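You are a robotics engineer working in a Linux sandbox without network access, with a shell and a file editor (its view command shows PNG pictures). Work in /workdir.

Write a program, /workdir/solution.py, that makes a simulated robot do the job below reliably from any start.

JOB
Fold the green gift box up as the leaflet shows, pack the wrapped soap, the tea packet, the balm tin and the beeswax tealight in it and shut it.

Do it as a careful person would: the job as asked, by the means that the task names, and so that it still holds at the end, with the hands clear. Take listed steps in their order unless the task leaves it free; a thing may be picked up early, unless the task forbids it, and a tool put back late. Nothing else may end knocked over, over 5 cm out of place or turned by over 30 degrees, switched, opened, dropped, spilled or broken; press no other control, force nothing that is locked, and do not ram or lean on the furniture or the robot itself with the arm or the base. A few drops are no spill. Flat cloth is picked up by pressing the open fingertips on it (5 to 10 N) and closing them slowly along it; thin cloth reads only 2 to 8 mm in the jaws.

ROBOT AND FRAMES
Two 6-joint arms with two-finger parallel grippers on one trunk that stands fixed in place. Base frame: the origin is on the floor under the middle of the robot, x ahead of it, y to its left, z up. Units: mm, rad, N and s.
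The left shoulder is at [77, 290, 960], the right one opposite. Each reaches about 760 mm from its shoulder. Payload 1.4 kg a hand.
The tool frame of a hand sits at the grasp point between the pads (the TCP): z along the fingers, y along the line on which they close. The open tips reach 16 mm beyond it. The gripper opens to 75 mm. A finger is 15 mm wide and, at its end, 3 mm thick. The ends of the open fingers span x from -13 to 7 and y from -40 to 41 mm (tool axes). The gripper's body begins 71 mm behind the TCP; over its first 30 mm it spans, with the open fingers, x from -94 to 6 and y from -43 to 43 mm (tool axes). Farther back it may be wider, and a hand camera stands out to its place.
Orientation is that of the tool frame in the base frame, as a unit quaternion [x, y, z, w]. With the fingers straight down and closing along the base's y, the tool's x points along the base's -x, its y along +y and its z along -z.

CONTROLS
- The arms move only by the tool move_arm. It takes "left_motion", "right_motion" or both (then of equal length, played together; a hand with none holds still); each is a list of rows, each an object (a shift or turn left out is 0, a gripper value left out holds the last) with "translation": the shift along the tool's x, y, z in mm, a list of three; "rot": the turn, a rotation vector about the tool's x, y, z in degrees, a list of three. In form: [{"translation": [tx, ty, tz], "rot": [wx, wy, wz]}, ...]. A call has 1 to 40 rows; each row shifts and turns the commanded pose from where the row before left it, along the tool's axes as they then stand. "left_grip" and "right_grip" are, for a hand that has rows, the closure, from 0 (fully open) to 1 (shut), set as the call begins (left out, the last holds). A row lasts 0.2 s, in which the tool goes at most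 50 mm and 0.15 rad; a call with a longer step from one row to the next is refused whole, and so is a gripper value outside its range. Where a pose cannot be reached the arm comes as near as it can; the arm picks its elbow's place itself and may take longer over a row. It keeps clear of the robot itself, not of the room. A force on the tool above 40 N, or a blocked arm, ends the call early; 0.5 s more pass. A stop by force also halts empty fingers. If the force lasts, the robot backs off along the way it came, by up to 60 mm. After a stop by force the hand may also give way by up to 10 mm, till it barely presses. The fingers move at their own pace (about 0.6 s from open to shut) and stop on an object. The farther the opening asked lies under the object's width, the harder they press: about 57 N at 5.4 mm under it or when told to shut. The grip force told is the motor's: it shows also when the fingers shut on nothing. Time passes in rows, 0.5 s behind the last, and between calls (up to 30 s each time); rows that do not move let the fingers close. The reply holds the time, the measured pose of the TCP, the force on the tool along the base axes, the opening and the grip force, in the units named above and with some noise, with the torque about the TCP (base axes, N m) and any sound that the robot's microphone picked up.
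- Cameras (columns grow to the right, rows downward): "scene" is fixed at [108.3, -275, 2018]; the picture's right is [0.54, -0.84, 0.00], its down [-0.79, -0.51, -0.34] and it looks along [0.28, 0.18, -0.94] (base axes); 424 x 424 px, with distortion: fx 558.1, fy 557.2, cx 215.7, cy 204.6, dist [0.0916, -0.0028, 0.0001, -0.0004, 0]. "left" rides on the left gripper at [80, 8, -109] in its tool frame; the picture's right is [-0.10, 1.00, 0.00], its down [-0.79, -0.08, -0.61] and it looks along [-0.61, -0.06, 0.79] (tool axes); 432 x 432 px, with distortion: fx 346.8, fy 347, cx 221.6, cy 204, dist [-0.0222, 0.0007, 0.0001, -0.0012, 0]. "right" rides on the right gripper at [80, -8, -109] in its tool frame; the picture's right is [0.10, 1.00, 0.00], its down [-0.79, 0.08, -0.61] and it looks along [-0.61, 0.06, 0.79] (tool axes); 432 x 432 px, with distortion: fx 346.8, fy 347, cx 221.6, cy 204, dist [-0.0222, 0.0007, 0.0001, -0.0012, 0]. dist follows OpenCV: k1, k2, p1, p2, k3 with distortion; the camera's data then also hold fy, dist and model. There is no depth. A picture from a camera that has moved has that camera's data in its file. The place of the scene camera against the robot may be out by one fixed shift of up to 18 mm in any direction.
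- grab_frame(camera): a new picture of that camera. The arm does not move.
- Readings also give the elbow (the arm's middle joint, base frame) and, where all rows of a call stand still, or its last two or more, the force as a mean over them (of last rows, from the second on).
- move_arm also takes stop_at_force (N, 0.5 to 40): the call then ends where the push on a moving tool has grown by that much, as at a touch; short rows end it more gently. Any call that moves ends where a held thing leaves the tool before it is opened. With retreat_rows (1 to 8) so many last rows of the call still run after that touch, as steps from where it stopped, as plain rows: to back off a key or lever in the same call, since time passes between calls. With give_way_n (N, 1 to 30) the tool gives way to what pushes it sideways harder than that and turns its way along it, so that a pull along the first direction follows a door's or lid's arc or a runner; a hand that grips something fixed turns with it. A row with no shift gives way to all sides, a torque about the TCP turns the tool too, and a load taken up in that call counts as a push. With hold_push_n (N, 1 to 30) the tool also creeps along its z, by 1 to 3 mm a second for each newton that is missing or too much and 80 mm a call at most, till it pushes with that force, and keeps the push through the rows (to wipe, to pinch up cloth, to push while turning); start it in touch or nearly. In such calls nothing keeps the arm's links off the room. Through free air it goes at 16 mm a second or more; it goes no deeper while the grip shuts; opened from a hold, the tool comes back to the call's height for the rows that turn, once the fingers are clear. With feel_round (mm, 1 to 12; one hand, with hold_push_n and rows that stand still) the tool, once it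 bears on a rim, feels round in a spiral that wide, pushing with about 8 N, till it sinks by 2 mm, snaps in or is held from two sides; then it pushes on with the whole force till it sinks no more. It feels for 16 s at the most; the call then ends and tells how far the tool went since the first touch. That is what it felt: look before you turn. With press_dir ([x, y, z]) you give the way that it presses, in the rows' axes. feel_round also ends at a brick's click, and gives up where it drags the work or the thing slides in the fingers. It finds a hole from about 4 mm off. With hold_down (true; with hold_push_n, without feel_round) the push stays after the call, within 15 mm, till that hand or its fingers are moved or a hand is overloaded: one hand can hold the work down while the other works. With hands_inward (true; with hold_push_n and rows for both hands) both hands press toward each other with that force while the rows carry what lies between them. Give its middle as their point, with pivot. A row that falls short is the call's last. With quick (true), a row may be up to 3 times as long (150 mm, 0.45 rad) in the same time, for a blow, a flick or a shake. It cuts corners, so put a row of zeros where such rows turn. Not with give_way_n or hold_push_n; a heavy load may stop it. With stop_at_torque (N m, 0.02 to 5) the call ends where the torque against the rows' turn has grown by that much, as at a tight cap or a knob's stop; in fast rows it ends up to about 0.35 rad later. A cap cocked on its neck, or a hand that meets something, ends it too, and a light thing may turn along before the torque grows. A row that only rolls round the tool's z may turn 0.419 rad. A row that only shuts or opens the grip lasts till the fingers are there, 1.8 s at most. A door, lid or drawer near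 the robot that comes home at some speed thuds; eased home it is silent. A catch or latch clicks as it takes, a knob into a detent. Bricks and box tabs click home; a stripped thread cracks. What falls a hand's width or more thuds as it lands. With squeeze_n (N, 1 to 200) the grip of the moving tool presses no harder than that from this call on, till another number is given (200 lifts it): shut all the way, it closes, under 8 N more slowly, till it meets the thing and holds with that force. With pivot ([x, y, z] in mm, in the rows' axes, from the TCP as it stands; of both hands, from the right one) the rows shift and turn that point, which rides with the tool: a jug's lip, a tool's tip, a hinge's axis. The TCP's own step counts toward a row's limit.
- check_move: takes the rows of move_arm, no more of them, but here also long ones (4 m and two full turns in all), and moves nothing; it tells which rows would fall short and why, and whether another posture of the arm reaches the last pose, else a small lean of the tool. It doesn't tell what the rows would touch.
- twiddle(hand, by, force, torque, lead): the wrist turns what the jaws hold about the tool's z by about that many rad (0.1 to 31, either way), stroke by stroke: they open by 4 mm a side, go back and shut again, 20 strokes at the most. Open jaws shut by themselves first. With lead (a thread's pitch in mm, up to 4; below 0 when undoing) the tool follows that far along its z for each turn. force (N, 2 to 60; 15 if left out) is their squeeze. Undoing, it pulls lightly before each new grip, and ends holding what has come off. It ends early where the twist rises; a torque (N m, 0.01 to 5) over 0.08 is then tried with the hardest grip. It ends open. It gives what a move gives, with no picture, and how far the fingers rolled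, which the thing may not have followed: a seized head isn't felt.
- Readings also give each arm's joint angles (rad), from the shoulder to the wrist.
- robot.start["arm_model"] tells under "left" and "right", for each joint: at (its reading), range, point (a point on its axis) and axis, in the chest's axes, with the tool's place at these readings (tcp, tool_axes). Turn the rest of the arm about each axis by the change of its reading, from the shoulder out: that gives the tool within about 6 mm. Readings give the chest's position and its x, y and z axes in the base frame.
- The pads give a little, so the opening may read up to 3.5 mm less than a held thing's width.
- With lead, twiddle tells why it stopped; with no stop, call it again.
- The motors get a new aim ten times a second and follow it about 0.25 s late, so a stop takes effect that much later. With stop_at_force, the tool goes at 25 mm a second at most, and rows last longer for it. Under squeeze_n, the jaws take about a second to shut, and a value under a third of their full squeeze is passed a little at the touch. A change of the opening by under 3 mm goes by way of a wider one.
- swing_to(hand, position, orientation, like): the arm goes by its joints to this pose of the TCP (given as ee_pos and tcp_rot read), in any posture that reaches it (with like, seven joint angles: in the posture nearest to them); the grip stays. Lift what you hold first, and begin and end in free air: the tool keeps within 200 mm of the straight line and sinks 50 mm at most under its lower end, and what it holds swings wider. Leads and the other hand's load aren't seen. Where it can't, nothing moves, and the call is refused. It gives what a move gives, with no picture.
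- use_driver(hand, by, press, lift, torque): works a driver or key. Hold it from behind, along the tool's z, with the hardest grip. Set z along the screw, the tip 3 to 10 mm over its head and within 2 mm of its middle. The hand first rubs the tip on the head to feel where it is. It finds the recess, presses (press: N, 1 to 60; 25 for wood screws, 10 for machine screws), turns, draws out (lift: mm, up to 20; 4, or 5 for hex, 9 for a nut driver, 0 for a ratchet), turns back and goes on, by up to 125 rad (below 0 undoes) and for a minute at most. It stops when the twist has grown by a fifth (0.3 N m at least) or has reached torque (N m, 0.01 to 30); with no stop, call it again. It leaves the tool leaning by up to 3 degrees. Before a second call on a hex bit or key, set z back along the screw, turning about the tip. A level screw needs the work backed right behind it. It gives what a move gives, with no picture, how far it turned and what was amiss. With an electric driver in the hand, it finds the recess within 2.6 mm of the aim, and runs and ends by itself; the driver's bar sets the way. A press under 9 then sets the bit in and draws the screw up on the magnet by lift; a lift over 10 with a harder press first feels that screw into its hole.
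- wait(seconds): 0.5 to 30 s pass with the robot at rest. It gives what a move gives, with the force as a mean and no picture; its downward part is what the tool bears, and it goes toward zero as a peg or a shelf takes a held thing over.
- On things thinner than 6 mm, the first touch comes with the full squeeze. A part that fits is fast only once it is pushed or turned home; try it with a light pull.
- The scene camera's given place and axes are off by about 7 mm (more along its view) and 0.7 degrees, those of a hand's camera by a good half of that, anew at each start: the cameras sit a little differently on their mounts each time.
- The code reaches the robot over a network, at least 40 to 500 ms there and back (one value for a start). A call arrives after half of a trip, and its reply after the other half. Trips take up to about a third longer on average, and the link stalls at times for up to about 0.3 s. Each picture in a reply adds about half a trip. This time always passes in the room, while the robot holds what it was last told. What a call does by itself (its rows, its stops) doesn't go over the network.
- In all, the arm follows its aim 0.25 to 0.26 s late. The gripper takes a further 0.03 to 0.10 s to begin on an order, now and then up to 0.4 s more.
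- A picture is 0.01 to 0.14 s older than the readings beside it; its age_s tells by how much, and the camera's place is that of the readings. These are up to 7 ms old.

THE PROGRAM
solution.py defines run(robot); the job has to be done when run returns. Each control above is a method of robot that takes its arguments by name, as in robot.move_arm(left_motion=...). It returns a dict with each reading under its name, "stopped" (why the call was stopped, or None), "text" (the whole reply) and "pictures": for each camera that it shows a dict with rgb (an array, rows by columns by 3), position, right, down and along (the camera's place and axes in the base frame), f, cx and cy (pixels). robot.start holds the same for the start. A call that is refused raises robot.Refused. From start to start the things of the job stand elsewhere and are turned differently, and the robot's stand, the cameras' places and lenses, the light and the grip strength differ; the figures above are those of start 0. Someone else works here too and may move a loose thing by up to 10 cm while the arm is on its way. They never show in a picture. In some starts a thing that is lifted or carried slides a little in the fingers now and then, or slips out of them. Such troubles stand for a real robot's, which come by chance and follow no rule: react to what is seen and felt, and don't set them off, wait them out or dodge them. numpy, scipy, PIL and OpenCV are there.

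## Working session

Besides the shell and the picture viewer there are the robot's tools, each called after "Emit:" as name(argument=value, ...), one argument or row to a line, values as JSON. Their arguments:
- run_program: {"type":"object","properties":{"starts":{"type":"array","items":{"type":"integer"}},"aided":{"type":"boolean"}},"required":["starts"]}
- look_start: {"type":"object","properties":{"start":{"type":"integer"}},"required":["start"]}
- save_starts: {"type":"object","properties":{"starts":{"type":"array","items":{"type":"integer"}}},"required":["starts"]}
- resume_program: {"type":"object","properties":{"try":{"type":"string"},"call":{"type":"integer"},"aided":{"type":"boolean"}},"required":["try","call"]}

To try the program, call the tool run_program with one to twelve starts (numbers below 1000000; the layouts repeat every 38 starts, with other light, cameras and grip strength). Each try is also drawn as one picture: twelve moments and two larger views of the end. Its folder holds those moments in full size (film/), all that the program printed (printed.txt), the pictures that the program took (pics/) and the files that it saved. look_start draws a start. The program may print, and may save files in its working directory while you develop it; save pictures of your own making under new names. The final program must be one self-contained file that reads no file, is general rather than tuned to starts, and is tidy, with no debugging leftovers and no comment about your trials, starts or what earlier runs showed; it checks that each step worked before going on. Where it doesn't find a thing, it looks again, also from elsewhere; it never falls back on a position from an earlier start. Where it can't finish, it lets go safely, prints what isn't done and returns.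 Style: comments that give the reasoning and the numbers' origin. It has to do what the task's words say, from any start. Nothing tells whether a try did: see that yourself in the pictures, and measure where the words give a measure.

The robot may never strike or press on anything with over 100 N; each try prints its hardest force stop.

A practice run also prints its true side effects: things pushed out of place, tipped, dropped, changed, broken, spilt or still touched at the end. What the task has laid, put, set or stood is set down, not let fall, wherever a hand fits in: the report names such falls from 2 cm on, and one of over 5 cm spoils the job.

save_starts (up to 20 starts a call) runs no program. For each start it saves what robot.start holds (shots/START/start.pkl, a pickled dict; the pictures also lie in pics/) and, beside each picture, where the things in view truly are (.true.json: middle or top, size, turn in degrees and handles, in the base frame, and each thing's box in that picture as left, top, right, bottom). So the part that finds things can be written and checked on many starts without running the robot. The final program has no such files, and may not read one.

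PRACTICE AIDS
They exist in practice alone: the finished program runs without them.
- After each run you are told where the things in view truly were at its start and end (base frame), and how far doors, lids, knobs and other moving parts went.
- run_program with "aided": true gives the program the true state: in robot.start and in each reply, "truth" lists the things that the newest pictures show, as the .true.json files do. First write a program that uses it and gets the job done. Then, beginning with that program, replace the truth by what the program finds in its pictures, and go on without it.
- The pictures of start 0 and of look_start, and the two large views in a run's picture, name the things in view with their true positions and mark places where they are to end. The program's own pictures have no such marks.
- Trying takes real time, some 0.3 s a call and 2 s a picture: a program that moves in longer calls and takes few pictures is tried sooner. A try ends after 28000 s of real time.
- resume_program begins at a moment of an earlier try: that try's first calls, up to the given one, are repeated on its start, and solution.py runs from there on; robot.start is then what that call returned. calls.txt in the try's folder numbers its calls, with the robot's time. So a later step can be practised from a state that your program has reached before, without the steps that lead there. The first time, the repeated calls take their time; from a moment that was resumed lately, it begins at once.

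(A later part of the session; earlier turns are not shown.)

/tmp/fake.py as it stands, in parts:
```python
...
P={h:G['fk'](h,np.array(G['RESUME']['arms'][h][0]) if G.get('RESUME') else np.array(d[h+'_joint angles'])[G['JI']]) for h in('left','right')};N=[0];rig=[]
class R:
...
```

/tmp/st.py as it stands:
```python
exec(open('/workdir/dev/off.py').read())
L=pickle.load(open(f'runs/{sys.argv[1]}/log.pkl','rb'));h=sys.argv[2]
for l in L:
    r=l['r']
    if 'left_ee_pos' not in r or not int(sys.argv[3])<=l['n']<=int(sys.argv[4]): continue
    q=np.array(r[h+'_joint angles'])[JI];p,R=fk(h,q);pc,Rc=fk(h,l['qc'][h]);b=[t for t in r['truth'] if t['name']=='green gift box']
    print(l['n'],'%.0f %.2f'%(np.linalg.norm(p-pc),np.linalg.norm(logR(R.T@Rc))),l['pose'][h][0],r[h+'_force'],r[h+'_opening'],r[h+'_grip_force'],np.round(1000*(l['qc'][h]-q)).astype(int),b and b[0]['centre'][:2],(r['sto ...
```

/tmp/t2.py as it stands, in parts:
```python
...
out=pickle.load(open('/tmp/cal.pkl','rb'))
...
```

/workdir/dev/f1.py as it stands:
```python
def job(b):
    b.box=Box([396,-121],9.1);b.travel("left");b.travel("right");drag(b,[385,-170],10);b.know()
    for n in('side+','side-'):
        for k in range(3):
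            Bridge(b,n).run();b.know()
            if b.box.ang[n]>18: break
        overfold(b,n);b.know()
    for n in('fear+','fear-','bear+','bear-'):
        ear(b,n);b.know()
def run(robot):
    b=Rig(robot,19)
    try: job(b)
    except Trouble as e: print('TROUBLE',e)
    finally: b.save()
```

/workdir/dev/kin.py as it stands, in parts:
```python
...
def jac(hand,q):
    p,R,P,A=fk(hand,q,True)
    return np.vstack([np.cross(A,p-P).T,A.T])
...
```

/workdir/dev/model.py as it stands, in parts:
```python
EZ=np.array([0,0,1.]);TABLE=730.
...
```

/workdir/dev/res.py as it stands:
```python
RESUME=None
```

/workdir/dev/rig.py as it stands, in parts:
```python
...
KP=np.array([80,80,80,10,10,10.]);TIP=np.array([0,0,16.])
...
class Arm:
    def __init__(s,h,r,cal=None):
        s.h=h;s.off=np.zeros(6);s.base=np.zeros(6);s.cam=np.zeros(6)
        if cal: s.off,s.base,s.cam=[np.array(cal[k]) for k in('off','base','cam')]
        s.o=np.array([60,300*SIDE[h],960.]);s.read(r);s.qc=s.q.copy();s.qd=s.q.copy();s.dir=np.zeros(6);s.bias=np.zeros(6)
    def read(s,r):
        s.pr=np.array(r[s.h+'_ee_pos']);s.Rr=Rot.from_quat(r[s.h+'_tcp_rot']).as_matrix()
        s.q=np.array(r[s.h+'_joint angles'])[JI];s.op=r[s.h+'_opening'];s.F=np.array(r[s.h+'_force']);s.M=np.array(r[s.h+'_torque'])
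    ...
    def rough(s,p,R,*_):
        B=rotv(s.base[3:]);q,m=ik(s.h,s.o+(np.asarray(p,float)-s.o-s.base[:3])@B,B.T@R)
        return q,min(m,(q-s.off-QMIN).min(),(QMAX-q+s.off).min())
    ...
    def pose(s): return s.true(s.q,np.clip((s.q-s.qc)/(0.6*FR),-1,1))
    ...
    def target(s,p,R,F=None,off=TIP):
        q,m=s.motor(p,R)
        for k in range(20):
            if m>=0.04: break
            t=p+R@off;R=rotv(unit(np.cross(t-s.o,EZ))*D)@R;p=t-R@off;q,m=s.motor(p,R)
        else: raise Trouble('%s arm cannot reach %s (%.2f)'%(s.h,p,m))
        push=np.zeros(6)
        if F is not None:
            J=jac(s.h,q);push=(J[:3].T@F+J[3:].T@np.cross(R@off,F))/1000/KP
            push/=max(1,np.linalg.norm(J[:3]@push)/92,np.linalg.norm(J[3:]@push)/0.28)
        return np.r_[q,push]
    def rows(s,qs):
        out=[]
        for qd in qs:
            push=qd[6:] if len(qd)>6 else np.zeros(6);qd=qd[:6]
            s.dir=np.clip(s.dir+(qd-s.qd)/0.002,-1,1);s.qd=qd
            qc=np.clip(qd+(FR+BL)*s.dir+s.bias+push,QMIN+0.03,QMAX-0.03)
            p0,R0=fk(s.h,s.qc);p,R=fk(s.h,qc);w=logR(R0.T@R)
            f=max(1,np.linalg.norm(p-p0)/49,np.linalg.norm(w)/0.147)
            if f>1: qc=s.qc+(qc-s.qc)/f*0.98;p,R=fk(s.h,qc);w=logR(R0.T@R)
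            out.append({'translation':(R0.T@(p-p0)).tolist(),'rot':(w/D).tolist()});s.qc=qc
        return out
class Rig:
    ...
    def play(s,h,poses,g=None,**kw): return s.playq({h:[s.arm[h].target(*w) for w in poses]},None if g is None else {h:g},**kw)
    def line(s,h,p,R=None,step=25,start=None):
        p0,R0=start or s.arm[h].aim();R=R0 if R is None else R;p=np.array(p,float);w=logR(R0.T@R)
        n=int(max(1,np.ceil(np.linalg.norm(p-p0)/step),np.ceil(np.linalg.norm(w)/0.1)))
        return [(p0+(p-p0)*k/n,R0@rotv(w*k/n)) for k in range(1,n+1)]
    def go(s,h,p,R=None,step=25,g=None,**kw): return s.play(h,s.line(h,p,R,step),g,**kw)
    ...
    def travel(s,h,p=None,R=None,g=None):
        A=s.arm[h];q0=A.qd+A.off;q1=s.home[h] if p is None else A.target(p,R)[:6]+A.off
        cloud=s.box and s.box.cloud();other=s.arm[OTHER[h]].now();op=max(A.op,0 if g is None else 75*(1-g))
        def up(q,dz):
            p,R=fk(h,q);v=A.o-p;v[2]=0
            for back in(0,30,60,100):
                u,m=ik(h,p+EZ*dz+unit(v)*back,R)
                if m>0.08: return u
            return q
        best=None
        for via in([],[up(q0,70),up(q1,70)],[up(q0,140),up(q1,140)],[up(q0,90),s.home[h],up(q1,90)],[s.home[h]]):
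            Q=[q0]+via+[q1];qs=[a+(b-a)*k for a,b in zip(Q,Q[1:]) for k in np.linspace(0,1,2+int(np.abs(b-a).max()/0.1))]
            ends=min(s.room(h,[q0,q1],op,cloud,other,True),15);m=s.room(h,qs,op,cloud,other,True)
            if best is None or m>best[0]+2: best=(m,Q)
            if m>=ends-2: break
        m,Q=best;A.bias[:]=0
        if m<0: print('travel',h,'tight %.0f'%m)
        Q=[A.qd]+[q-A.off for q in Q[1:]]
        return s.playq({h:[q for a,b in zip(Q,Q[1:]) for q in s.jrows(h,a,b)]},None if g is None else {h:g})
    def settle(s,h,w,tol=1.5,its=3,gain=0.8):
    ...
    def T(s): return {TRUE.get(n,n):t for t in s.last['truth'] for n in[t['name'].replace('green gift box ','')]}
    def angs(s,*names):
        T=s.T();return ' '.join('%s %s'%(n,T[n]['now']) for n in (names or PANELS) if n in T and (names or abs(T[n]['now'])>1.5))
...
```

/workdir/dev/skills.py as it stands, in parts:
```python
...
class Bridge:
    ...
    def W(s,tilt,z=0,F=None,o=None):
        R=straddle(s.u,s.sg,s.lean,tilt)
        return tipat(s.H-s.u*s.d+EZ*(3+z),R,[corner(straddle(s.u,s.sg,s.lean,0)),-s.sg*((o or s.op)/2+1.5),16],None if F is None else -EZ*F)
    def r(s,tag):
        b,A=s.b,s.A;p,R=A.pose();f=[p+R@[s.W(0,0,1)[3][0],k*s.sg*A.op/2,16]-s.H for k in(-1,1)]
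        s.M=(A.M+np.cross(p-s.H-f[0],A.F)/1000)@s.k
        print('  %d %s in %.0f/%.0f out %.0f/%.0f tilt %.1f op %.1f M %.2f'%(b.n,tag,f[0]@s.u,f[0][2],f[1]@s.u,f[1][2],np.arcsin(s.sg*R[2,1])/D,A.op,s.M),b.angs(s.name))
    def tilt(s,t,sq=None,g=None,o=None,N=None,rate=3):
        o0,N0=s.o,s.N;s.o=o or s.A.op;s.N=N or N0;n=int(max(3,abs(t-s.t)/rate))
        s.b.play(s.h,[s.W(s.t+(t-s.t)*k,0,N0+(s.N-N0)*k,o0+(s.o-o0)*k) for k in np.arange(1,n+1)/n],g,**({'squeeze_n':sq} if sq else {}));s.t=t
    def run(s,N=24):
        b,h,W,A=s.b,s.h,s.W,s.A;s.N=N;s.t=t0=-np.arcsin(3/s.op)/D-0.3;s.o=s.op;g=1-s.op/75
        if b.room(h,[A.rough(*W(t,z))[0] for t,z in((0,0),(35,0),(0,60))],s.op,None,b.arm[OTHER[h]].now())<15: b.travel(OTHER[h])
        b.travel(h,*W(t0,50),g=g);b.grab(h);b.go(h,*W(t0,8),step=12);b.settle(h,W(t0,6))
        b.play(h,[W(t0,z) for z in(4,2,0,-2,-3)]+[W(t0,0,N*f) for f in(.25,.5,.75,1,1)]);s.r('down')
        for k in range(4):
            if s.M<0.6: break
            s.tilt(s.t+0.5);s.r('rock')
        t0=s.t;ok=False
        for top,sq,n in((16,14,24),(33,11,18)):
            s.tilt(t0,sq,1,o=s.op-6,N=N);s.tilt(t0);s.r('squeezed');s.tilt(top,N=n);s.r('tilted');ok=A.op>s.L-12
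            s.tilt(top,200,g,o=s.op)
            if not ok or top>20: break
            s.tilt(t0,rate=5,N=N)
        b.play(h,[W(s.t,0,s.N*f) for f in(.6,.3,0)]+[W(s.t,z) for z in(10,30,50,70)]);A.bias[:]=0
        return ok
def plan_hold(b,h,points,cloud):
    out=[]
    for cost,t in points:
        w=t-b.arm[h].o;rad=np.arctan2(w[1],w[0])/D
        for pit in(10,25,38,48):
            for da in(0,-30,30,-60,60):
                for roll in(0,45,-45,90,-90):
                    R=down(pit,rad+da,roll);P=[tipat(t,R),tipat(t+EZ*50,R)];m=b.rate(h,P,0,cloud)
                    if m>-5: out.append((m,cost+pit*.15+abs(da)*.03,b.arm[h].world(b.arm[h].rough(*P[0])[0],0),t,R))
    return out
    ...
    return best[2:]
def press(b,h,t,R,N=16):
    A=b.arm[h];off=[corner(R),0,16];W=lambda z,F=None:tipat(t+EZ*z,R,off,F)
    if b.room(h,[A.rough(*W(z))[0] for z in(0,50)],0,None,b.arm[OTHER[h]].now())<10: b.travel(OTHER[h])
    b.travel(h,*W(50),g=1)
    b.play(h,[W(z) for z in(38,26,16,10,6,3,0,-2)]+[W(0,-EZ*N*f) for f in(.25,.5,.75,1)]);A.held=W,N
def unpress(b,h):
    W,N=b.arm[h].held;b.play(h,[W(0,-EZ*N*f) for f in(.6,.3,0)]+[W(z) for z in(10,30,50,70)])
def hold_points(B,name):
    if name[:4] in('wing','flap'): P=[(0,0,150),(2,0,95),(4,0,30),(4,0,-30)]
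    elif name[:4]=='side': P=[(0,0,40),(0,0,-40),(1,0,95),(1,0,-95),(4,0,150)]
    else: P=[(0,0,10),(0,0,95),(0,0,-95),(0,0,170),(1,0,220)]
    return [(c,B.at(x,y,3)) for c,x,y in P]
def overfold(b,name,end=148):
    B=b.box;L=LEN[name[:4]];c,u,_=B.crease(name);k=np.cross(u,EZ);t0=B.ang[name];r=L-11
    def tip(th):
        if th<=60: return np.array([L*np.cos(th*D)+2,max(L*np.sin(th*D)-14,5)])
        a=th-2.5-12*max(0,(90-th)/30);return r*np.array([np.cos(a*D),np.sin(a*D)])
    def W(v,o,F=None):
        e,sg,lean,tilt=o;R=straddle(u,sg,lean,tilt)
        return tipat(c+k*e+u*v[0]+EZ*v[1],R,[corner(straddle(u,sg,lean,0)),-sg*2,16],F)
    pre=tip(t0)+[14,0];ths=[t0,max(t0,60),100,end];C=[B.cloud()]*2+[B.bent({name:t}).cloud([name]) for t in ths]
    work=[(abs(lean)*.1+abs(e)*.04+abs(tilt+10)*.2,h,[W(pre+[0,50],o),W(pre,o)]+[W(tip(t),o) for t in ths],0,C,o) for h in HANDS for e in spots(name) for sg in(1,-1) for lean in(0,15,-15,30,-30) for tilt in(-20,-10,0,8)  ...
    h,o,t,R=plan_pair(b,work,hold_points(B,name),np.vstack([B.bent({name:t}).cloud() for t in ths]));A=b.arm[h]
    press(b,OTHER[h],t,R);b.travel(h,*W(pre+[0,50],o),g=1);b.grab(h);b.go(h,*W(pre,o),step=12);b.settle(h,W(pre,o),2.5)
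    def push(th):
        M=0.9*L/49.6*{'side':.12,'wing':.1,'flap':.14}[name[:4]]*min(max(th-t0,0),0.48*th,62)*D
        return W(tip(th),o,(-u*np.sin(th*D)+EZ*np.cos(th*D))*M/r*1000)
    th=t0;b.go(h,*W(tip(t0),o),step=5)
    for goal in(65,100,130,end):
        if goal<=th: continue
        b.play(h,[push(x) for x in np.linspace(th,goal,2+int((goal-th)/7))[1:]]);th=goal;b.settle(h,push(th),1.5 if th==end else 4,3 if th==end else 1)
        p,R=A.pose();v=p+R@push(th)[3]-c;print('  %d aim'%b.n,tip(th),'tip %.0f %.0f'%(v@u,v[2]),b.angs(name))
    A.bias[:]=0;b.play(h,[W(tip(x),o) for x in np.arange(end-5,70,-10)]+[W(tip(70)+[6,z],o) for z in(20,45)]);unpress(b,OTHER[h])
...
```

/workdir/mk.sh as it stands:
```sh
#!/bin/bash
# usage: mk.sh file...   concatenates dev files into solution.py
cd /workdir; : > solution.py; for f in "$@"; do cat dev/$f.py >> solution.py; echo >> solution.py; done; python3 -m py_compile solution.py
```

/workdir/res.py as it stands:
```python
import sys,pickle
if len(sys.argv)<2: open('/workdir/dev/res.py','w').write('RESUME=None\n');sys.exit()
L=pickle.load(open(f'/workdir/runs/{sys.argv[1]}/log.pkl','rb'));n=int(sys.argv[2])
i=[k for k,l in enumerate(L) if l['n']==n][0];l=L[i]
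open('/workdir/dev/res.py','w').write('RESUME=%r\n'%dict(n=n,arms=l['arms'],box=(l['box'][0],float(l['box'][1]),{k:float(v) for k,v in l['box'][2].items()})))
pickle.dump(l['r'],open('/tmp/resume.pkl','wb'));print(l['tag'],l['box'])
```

```bash
cd /workdir; python3 - <<'E'
s=open('dev/rig.py').read()
s=s.replace("push/=max(1,np.linalg.norm(J[:3]@push)/92,np.linalg.norm(J[3:]@push)/0.28)","push/=max(1,np.abs(push).max()/0.155)")
s=s.replace("""    def rows(s,qs):""","""    def most(s,p,R,F,off=TIP):
        J=jac(s.h,s.rough(p,R)[0]);return 0.155/np.abs((J[:3].T@F+J[3:].T@np.cross(R@off,F))/1000/KP).max()
    def rows(s,qs):""")
open('dev/rig.py','w').write(s)
s=open('dev/skills.py').read()
old=s[s.index("        t0=s.t;ok=False"):s.index("        b.play(h,[W(s.t,0,s.N*f)")]
new='''        t0=s.t;ok=False
        for i,(top,sq,n) in enumerate(((16,13,24),(18,6,18))):
            s.tilt(t0,sq,1,o=A.op-6,N=n);s.tilt(t0);s.r('squeezed');s.tilt(top);s.r('tilted');ok=A.op>s.L-12
            s.o=A.op;s.tilt(top,200,g,o=s.op)
            if not ok or i==1: break
            s.tilt(t0,rate=4,N=18);p,R=A.pose();e=p+R@W(t0,0,1)[3]-(s.H-s.u*s.d);e[2]=0;s.H=s.H+e*.7
'''
s=s.replace(old,new)
s=s.replace("if m>-5: out.append((m,cost+pit*.15+abs(da)*.03,","if m>-5: out.append((m,cost+pit*.05+abs(da)*.02+max(0,20-b.arm[h].most(*P[0],-EZ))*.6,")
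s=s.replace("def press(b,h,t,R,N=16):","def press(b,h,t,R,N=20):")
s=s.replace("for f in(.25,.5,.75,1)]);A.held=W,N","for f in(.2,.4,.6,.8,1)]);A.held=W,N;print('  hold',A.F)")
s=s.replace("P=[(0,0,40),(0,0,-40),(1,0,95),(1,0,-95),(4,0,150)]","P=[(0,x,y) for x in(-45,0,45) for y in(-50,0,50)]+[(5,0,95),(5,0,-95),(9,0,150)]")
s=s.replace("return np.array([L*np.cos(th*D)+2,max(L*np.sin(th*D)-14,5)])","return np.array([L*np.cos(th*D)+2,L*np.sin(th*D)-min(14,L*np.sin(t0*D)-2)])")
s=s.replace("return W(tip(th),o,(-u*np.sin(th*D)+EZ*np.cos(th*D))*M/r*1000)","return W(tip(th),o,(-u*np.sin(th*D)+EZ*np.cos(th*D))*M/r*1000-u*4.5*np.clip((65-th)/25,0,1))")
s=s.replace("th=t0;b.go(h,*W(tip(t0),o),step=5)","th=t0;b.play(h,b.line(h,*W(tip(t0),o),step=5)+[W(tip(t0),o,-u*f) for f in(1.5,3,4.5,4.5)]);print('  touch',A.F@u,b.angs(name))")
s=s.replace("for goal in(65,100,130,end):","for goal in(40,65,100,130,end):")
s=s.replace("th=goal;b.settle(h,push(th),1.5 if th==end else 4,3 if th==end else 1)","th=goal\n        if th>70: b.settle(h,push(th),1.5 if th==end else 4,3 if th==end else 1)")
open('dev/skills.py','w').write(s)
s=open('dev/f1.py').read()
s=s.replace("if b.box.ang[n]>18: break","if b.box.ang[n]>12: break").replace("[385,-170]","[400,-175]")
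open('dev/f1.py','w').write(s)
E
python3 res.py; ./mk.sh kin cam cal0 res model rig skills f1; python3 /tmp/fake.py 19 | grep -v "^  "
```

```text
bridge side+ right margin 16 -1 15
pair right [15.9 20.6 14.9] (35, 1, -15, 8) [-45.  50.   3.] pitch 25
travel left tight -13
bridge side- right margin 9 -1 0
pair right [11.9 25.4 11.8] (-35, -1, 0, -10) [ 0. 50.  3.] pitch 25
pair right [48.1 29.7 25.9] (0, 16, 0) [  0. 170.   3.] pitch 10
pair right [32.7 20.2 41.2] (0, 0, 0) [-0. 95.  3.] pitch 10
pair right [33.  15.5 17.5] (0, 16, 15) [  0. 220.   3.] pitch 38
pair right [13.9 15.5 23.6] (0, 16, -15) [  0. 220.   3.] pitch 38
calls 100 cpu 29
```

```bash
cd /workdir; python3 - <<'E'
s=open('dev/rig.py').read()
s=s.replace("""        if m<0: print('travel',h,'tight %.0f'%m)""","""        O=s.arm[OTHER[h]]
        if m<0 and p is not None and not O.held and np.abs(O.qd+O.off-s.home[O.h]).max()>0.05:
            s.travel(O.h);return s.travel(h,p,R,g)
        if m<0: print('travel',h,'tight %.0f'%m)""")
s=s.replace("s.h=h;s.off=np.zeros(6)","s.h=h;s.held=None;s.off=np.zeros(6)")
open('dev/rig.py','w').write(s)
s=open('dev/skills.py').read()
s=s.replace("W,N=b.arm[h].held;","W,N=b.arm[h].held;b.arm[h].held=None;")
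open('dev/skills.py','w').write(s)
E
./mk.sh kin cam cal0 res model rig skills f1; python3 /tmp/fake.py 19 | grep -v "^  "
```

```text
bridge side+ right margin 16 -1 15
pair right [15.9 20.6 14.9] (35, 1, -15, 8) [-45.  50.   3.] pitch 25
bridge side- right margin 9 -1 0
pair right [11.9 25.4 11.8] (-35, -1, 0, -10) [ 0. 50.  3.] pitch 25
pair right [48.1 29.7 25.9] (0, 16, 0) [  0. 170.   3.] pitch 10
pair right [32.7 20.2 41.2] (0, 0, 0) [-0. 95.  3.] pitch 10
pair right [33.  15.5 17.5] (0, 16, 15) [  0. 220.   3.] pitch 38
pair right [13.9 15.5 23.6] (0, 16, -15) [  0. 220.   3.] pitch 38
calls 101 cpu 21
```

Emit:
run_program(
  starts=[19],
  aided=true,
)

```text
start 19: the program ran to its end; ended at 400 s after 205 calls; force stops 0; side effects: none; picture: runs/028_start19/film.png
truly, at the start (base frame, mm): green gift box middle [396.0, -121.0, 731.0], turned 9.0 degrees; wrapped soap middle [287.0, 224.0, 739.0], turned -91.0 degrees; green gift box inside top [395.0, -120.0, 733.0], turned 9.0 degrees; tea packet middle [340.0, 333.0, 739.0], turned -2.0 degrees; balm tin middle [415.0, 407.0, 739.0], turned -110.0 degrees; beeswax tealight middle [462.0, 180.0, 738.0], turned -125.0 degrees; green gift box left back ear middle [272.0, -47.0, 731.0], turned to 0.0 degrees (shut 90.0, open 0.0); green gift box left lid wing middle [268.0, 46.0, 731.0], turned to 0.0 degrees (shut 90.0, open 0.0); green gift box lid flap middle [354.0, 142.0, 731.0], turned to 0.0 degrees (shut 90.0, open 0.0); green gift box back wall middle [381.0, -29.0, 731.0], turned to -0.0 degrees (shut 90.0, open 0.0); green gift box lid middle [367.0, 59.0, 731.0], turned to -0.0 degrees (shut 90.0, open 0.0); green gift box left side middle [286.0, -139.0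, 731.0], turned to 0.0 degrees (shut 90.0, open 0.0); green gift box right lid wing middle [466.0, 77.0, 731.0], turned to 0.0 degrees (shut 90.0, open 0.0); green gift box left front ear middle [301.0, -232.0, 731.0], turned to -0.0 degrees (shut 90.0, open 0.0); green gift box right back ear middle [491.0, -12.0, 731.0], turned to 0.0 degrees (shut 90.0, open 0.0); mould tube middle [302.0, 520.0, 772.0], turned -90.0 degrees
truly, at the end (base frame, mm): green gift box middle [458.0, -151.0, 732.0], turned 20.0 degrees; wrapped soap middle [287.0, 224.0, 739.0], turned -91.0 degrees; green gift box inside top [458.0, -150.0, 733.0], turned 20.0 degrees; tea packet middle [340.0, 333.0, 739.0], turned -2.0 degrees; balm tin middle [415.0, 407.0, 739.0], turned -110.0 degrees; beeswax tealight middle [462.0, 180.0, 738.0], turned -125.0 degrees; green gift box lid flap middle [367.0, 99.0, 732.0], turned to 0.3 degrees (shut 90.0, open 0.0); green gift box left back ear middle [346.0, -93.0, 757.0], turned to 7.3 degrees (shut 90.0, open 0.0); green gift box lid middle [396.0, 20.0, 731.0], turned to 0.3 degrees (shut 90.0, open 0.0); green gift box left lid wing middle [301.0, -12.0, 732.0], turned to 0.4 degrees (shut 90.0, open 0.0); green gift box left side middle [375.0, -182.0, 756.0], turned to 84.3 degrees (shut 90.0, open 0.0); green gift box right lid wing middle [489.0, 57.0, 732.0], turned to 0.3 degrees (shut 90.0, open 0.0); green gift box back wall middle [426.0, -63.0, 732.0], turned to -0.4 degrees (shut 90.0, open 0.0); green gift box right back ear middle [497.0, -49.0, 761.0], turned to 50.1 degrees (shut 90.0, open 0.0); green gift box left front ear middle [409.0, -271.0, 756.0], turned to 3.3 degrees (shut 90.0, open 0.0); green gift box right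 side middle [545.0, -120.0, 756.0], turned to 75.9 degrees (shut 90.0, open 0.0)
truly, parts that move: green gift box left back ear turns from 90 (shut) to 0 (open) degrees: 0 at the start, -28.1 to 22.6 on the way, 7.3 at the end; green gift box left lid wing turns from 90 (shut) to 0 (open) degrees: 0 at the start, 0 to 0.4 on the way, 0.4 at the end; green gift box lid flap turns from 90 (shut) to 0 (open) degrees: 0 at the start, 0 to 0.3 on the way, 0.3 at the end; green gift box back wall turns from 90 (shut) to 0 (open) degrees: -0 at the start, -6.5 to 3.4 on the way, -0.4 at the end; green gift box lid turns from 90 (shut) to 0 (open) degrees: -0 at the start, -0.1 to 5 on the way, 0.3 at the end; green gift box left side turns from 90 (shut) to 0 (open) degrees: 0 at the start, 0 to 147 on the way, 84.3 at the end; green gift box right lid wing turns from 90 (shut) to 0 (open) degrees: 0 at the start, 0 to 0.3 on the way, 0.3 at the end; green gift box left front ear turns from 90 (shut) to 0 (open) degrees: -0 at the start, -28.2 to 22.5 on the way, 3.3 at the end
 tilt -0.2 op 57.8 M -0.37 side- 9.0
  84 tilted in -6/2 out 41/20 tilt 20.4 op 50.8 M -0.50 side- 26.7
87 box [ 402. -168.] 8.0 0 side+ 76 side- 8
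bridge side- right margin 9 -1 0
  93 down in -17/1 out 57/-1 tilt -1.8 op 74.4 M 1.06 side- 8.1
  94 rock in -18/-1 out 57/-3 tilt -1.0 op 74.9 M -0.58 side- 8.1
  96 squeezed in -18/-1 out 52/-2 tilt -1.0 op 69.2 M -0.45 side- 8.2
  97 tilted in -22/2 out 42/20 tilt 15.8 op 66.4 M -0.53 side- 34.8
  101 squeezed in -19/2 out 49/0 tilt -1.1 op 68.3 M -0.43 side- 13.4
  102 tilted in -18/3 out 41/22 tilt 18.4 op 62.6 M -0.48 side- 39.3
105 box [ 399. -169.] 8.0 0 side+ 76 side- 15
pair right [ 9.4  9.7 11.6] (0, -1, -15, 0) [ 0. 50.  3.] pitch 25
  hold [ 3.8 -0.8 15.7]
  touch 6.195331266581763 side- 14.9
  116 aim [40.  21.3] tip 37 21 side- 42.5
  117 aim [23.5 30.6] tip 37 27 side- 41.0
  119 aim [-5.  38.3] tip 23 36 side- 60.0
  121 aim [-23.5  30.6] tip -30 30 side- 134.6
  125 aim [-31.8  21.9] tip -35 22 side- 146.8
128 box [ 399. -169.] 8.0 0 side+ 76 side- 84 fear- -11 bear- -11
pair right [19.  29.7 33.2] (0, 8, 0) [ -0. 170.   3.] pitch 10
  hold [ 2.4 -1.4 18.5]
  138 45 [10.  -4.1  1.7] fear+ 17.0 side+ 109.6
  140 90 [ 16.1 -25.4   5.8] fear+ 43.3 side+ 105.9
  143 128 [-0.2  2.4 -2.8] fear+ 58.7 side+ 76.6
  144 squeezed 20.1 20.7 fear+ 58.7 side+ 86.7
148 box [ 397. -168.] 7.0 0 side+ 74 fear+ 56 side- 84 fear- -11 bear- -11
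pair right [26.7 25.4 37.9] (0, 0, 0) [-0. 95.  3.] pitch 10
  hold [ 0.8  1.3 16.4]
  157 45 [-11.   -1.5  -2.9] fear- 20.2 side- 102.4
  159 90 [-23.3 -16.9  -3.8] fear- 22.5 side- 110.0
  162 128 [-14.8 -11.5  -6.9] fear- 11.2 side- 119.5
  163 squeezed 18.8 18.9 fear- 10.8 side- 114.0
167 box [ 404. -145.] 9.0 0 side+ 69 fear+ 56 side- 84 fear- 3 bear- -11
pair right [12.3 15.  18.7] (0, 16, 15) [  0. 220.   3.] pitch 38
  hold [-1.9 -1.4  8.8]
  177 45 [12.4 -2.9  6.2] bear+ 23.9 side+ 95.1
  179 90 [ 7.  12.7  7.9] bear+ 62.7 side+ 92.3
  182 128 [-0.9 -6.2 -3.5] bear+ 56.5 side+ 76.8
  183 squeezed 21.4 22.2 bear+ 56.5 side+ 84.9
187 box [ 402. -149.] 8.0 0 side+ 76 fear+ 56 bear+ 50 side- 84 fear- 3 bear- -11
pair right [23.1 15.5 23.3] (0, 16, -15) [ -0. 220.   3.] pitch 38
  hold [0.7 1.  9.5]
  195 45 [-2.1  4.5  5.4] bear- 21.8 side- 101.9
  197 90 [-1.7 17.3  6.6] bear- 22.6 side- 108.6
  200 128 [ 1.8 -2.  -1.7] bear- 7.6 side- 103.2
  201 squeezed 21.4 21.2 bear- 7.6 side- 84.5
205 box [ 458. -151.] 20.0 0 side+ 76 fear+ 56 bear+ 50 side- 84 fear- 3 bear- 7
```

```bash
cd /workdir; head -60 runs/028_start19/printed.txt; python3 /tmp/st.py 028_start19 right 112 146
```

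```text
8 box [ 402. -166.] 9.0 0 
bridge side+ right margin 16 1 -15
  16 down in -19/3 out 55/0 tilt -2.0 op 73.9 M 1.23 side+ 0.1
  17 rock in -20/2 out 54/0 tilt -1.5 op 73.8 M 0.78 side+ 0.1
  18 rock in -19/2 out 56/1 tilt -0.9 op 74.8 M 0.09 side+ 0.1
  20 squeezed in -20/1 out 49/-0 tilt -1.1 op 68.6 M -0.03 side+ 0.7
  21 tilted in -20/2 out 42/20 tilt 15.9 op 64.7 M -0.07 side+ 25.2
  25 squeezed in -17/2 out 47/1 tilt -0.8 op 64.1 M -0.07 side+ 7.8
  26 tilted in -13/3 out 28/16 tilt 18.0 op 43.0 M 0.03 side+ 7.2
29 box [ 405. -166.] 9.0 0 side+ 7
bridge side+ right margin 16 1 -15
  35 down in -20/3 out 55/0 tilt -2.1 op 74.6 M 1.12 side+ 7.2
  36 rock in -20/2 out 54/0 tilt -1.5 op 74.1 M 0.81 side+ 7.2
  37 rock in -21/2 out 54/-0 tilt -1.4 op 75.0 M 0.01 side+ 7.2
  39 squeezed in -19/2 out 51/1 tilt -0.9 op 69.4 M 0.22 side+ 8.0
  40 tilted in -17/3 out 43/21 tilt 16.7 op 62.5 M -0.00 side+ 33.2
  44 squeezed in -15/2 out 44/2 tilt -0.2 op 58.9 M -0.10 side+ 12.3
  45 tilted in -12/3 out 37/21 tilt 19.9 op 51.8 M -0.11 side+ 34.5
48 box [ 406. -166.] 9.0 0 side+ 13
pair right [14.9 20.6 23.8] (35, 1, 0, 8) [-45.  50.   3.] pitch 25
  hold [ 1.2 -2.1 17.3]
  touch 9.960927774904766 side+ 13.1
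  56 aim [40.  22.6] tip 40 15 side+ 36.0
  57 aim [23.5 30.6] tip 33 26 side+ 52.1
  59 aim [-5.  38.3] tip -3 37 side+ 95.3
  61 aim [-23.5  30.6] tip -19 30 side+ 117.4
  65 aim [-31.8  21.9] tip -28 24 side+ 134.8
68 box [ 404. -167.] 8.0 0 side+ 76
bridge side- right margin 15 1 -25
  75 down in -12/1 out 62/-1 tilt -1.3 op 74.5 M 0.86 side- 0.1
  76 rock in -12/-2 out 62/-1 tilt 0.1 op 74.3 M -0.49 side- 0.1
  78 squeezed in -12/-1 out 53/-1 tilt 0.3 op 65.7 M -0.39 side- 1.1
  79 tilted in -17/3 out 43/21 tilt 17.0 op 63.3 M -0.47 side- 25.8
  83 squeezed in -11/2 out 47/1 tilt -0.2 op 57.8 M -0.37 side- 9.0
  84 tilted in -6/2 out 41/20 tilt 20.4 op 50.8 M -0.50 side- 26.7
87 box [ 402. -168.] 8.0 0 side+ 76 side- 8
bridge side- right margin 9 -1 0
  93 down in -17/1 out 57/-1 tilt -1.8 op 74.4 M 1.06 side- 8.1
  94 rock in -18/-1 out 57/-3 tilt -1.0 op 74.9 M -0.58 side- 8.1
  96 squeezed in -18/-1 out 52/-2 tilt -1.0 op 69.2 M -0.45 side- 8.2
  97 tilted in -22/2 out 42/20 tilt 15.8 op 66.4 M -0.53 side- 34.8
  101 squeezed in -19/2 out 49/0 tilt -1.1 op 68.3 M -0.43 side- 13.4
  102 tilted in -18/3 out 41/22 tilt 18.4 op 62.6 M -0.48 side- 39.3
105 box [ 399. -169.] 8.0 0 side+ 76 side- 15
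pair right [ 9.4  9.7 11.6] (0, -1, -15, 0) [ 0. 50.  3.] pitch 25
  hold [ 3.8 -0.8 15.7]
  touch 6.195331266581763 side- 14.9
  116 aim [40.  21.3] tip 37 21 side- 42.5
  117 aim [23.5 30.6] tip 37 27 side- 41.0
  119 aim [-5.  38.3] tip 23 36 side- 60.0
  121 aim [-23.5  30.6] tip -30 30 side- 134.6
  125 aim [-31.8  21.9] tip -35 22 side- 146.8
128 box [ 399. -169.] 8.0 0 side+ 76 side- 84 fear- -11 bear- -11
pair right [19.  29.7 33.2] (0, 8, 0) [ -0. 170.   3.] pitch 10
  hold [ 2.4 -1.4 18.5]
  138 45 [10.  -4.1  1.7] fear+ 17.0 side+ 109.6
  140 90 [ 16.1 -25.4   5.8] fear+ 43.3 side+ 105.9
  143 128 [-0.2  2.4 -2.8] fear+ 58.7 side+ 76.6
  144 squeezed 20.1 20.7 fear+ 58.7 side+ 86.7
148 box [ 397. -168.] 7.0 0 side+ 74 fear+ 56 side- 84 fear- -11 bear- -11
112 11 0.05 [ 253.15 -186.85  750.81] [-0.3, 0.9, -1.7] 0.2 40.7 [ -8 -19  -7 -13 -15 -16] [399.0, -169.0] 
113 5 0.02 [ 244.5  -189.55  749.77] [1.8, 1.5, -2.8] 0.2 40.6 [ -8 -15   6  13 -15 -15] [399.0, -169.0] 
114 9 0.03 [ 248.4  -188.94  750.85] [-1.1, 0.8, -2.3] 0.2 40.9 [ -8 -15 -13  10 -15 -11] [399.0, -169.0] 
115 36 0.12 [ 263.79 -186.9   747.87] [-6.2, -0.4, 1.5] 0.2 40.4 [-13   3 -38 -79 -18   2] [399.0, -169.0] 
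116 50 0.17 [ 274.61 -185.51  768.86] [-5.2, -0.1, -4.8] 0.2 40.2 [-13 -33 -49 -84 -24   3] [399.0, -169.0] 
117 24 0.07 [ 275.23 -185.04  774.86] [-6.2, 0.7, 1.3] 0.2 40.2 [ -9  11 -37 -42 -19  -6] [399.0, -169.0] 
118 51 0.18 [ 282.71 -184.17  779.95] [-11.1, -1.5, 2.2] 0.2 40.6 [ -11    8  -54 -130  -13    9] [399.0, -169.0] 
119 78 0.28 [ 289.94 -183.04  784.54] [-8.6, -4.1, 3.0] 0.2 40.8 [ -11  -21  -68 -192  -13   37] [399.0, -169.0] 
120 29 0.09 [ 343.91 -174.66  780.81] [-7.8, -0.9, 4.3] 0.2 40.7 [ -7  22 -31 -84   9  22] [399.0, -169.0] 
121 13 0.06 [ 340.95 -177.19  778.04] [1.7, 0.3, 0.4] 0.2 40.5 [ -7 -23   6 -36  27  19] [399.0, -169.0] 
122 27 0.08 [ 344.45 -176.84  774.16] [-7.5, -2.7, 11.3] 0.2 40.9 [ -4  40 -23 -92  32  16] [399.0, -169.0] 
123 21 0.05 [ 345.52 -175.95  772.75] [-2.5, -3.1, 11.6] 0.2 40.6 [ -6  44  17 -94  32  -8] [399.0, -169.0] 
124 20 0.04 [ 346.21 -175.59  770.83] [-2.3, -2.2, 12.9] 0.2 40.7 [ -4  46  10 -71  39  -9] [400.0, -169.0] 
125 18 0.05 [ 345.77 -176.26  770.65] [-5.3, -1.5, 10.2] 0.2 40.5 [ -3  44 -16 -38  44  -7] [400.0, -169.0] 
126 7 0.02 [ 295.1  -183.68  829.5 ] [0.6, -0.9, -0.7] 0.2 41.0 [ -7 -15 -11  39  12 -14] [400.0, -169.0] 
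127 6 0.02 [ 289.62 -184.46  829.56] [0.2, -0.2, -2.9] 0.2 40.4 [ -7 -15 -10  12  12 -14] [399.0, -169.0] 
129 6 0.02 [ 289.4  -184.49  829.56] [0.1, 0.2, -2.0] 0.2 41.0 [ -7 -15 -10  11  12 -14] [399.0, -169.0] 
130 5 0.02 [ 290.48 -184.32  830.48] [1.1, 0.1, -1.6] 0.2 40.8 [ -7 -13  -8  11  12 -14] [399.0, -169.0] 
131 12 0.02 [ 559.44 -253.07  826.99] [-10.3, 0.6, 0.3] 74.7 0.1 [-11  37 -37  15  11 -22] [399.0, -169.0] 
133 12 0.02 [ 560.31 -254.1   812.27] [-2.9, 1.2, 1.1] 74.7 0.0 [ -9  24   3 -18 -16 -20] [399.0, -169.0] 
134 8 0.03 [ 561.24 -254.14  811.3 ] [7.7, 0.9, 0.2] 74.7 0.0 [ -8 -21  13 -13 -16 -17] [399.0, -169.0] 
135 22 0.06 [ 563.89 -254.1   811.41] [3.3, 0.8, -1.9] 74.7 0.1 [ -8 -28 -16  -5 -16  13] [399.0, -169.0] 
136 16 0.03 [ 561.07 -254.33  780.02] [0.3, -0.6, 3.0] 74.7 0.0 [ -4  27  12 -15 -15  13] [399.0, -169.0] 
137 16 0.04 [ 521.82 -262.37  779.65] [8.0, -2.5, -1.5] 74.6 0.2 [ 16 -27  22  42   2  13] [399.0, -168.0] 
138 22 0.08 [ 518.78 -261.83  781.8 ] [10.0, -1.8, -3.0] 74.5 0.1 [ 12 -18  11  83  -6   8] [399.0, -168.0] 
139 38 0.11 [ 508.8  -254.94  787.14] [8.5, -6.3, -0.2] 74.5 0.0 [ 40 -12  24  70 -67  31] [399.0, -168.0] 
140 65 0.22 [ 505.13 -253.16  785.87] [7.3, -11.2, 2.3] 74.3 0.0 [  58   33   19  123 -130   35] [399.0, -168.0] 
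141 9 0.03 [ 475.7  -191.78  781.39] [-6.3, -1.0, 1.8] 74.6 0.0 [  8  31 -28  19 -16  17] [397.0, -168.0] 
142 6 0.02 [ 488.96 -198.11  778.26] [-4.3, 0.0, 1.5] 74.6 0.1 [ -3  19 -14 -11 -13 -15] [397.0, -168.0] 
143 8 0.03 [ 489.32 -199.53  777.23] [5.9, 1.9, -0.9] 74.6 0.0 [-10 -27  19 -14 -15 -15] [397.0, -168.0] 
144 9 0.01 [ 483.85 -200.23  773.55] [6.3, 2.3, -1.3] 20.7 0.1 [ -8 -26  13  12  -9 -15] [397.0, -168.0] 
146 16 0.03 [ 494.09 -237.68  839.41] [-0.3, -0.5, -2.2] 74.4 0.2 [-10 -22 -23  30 -18 -17] [397.0, -168.0] 
```

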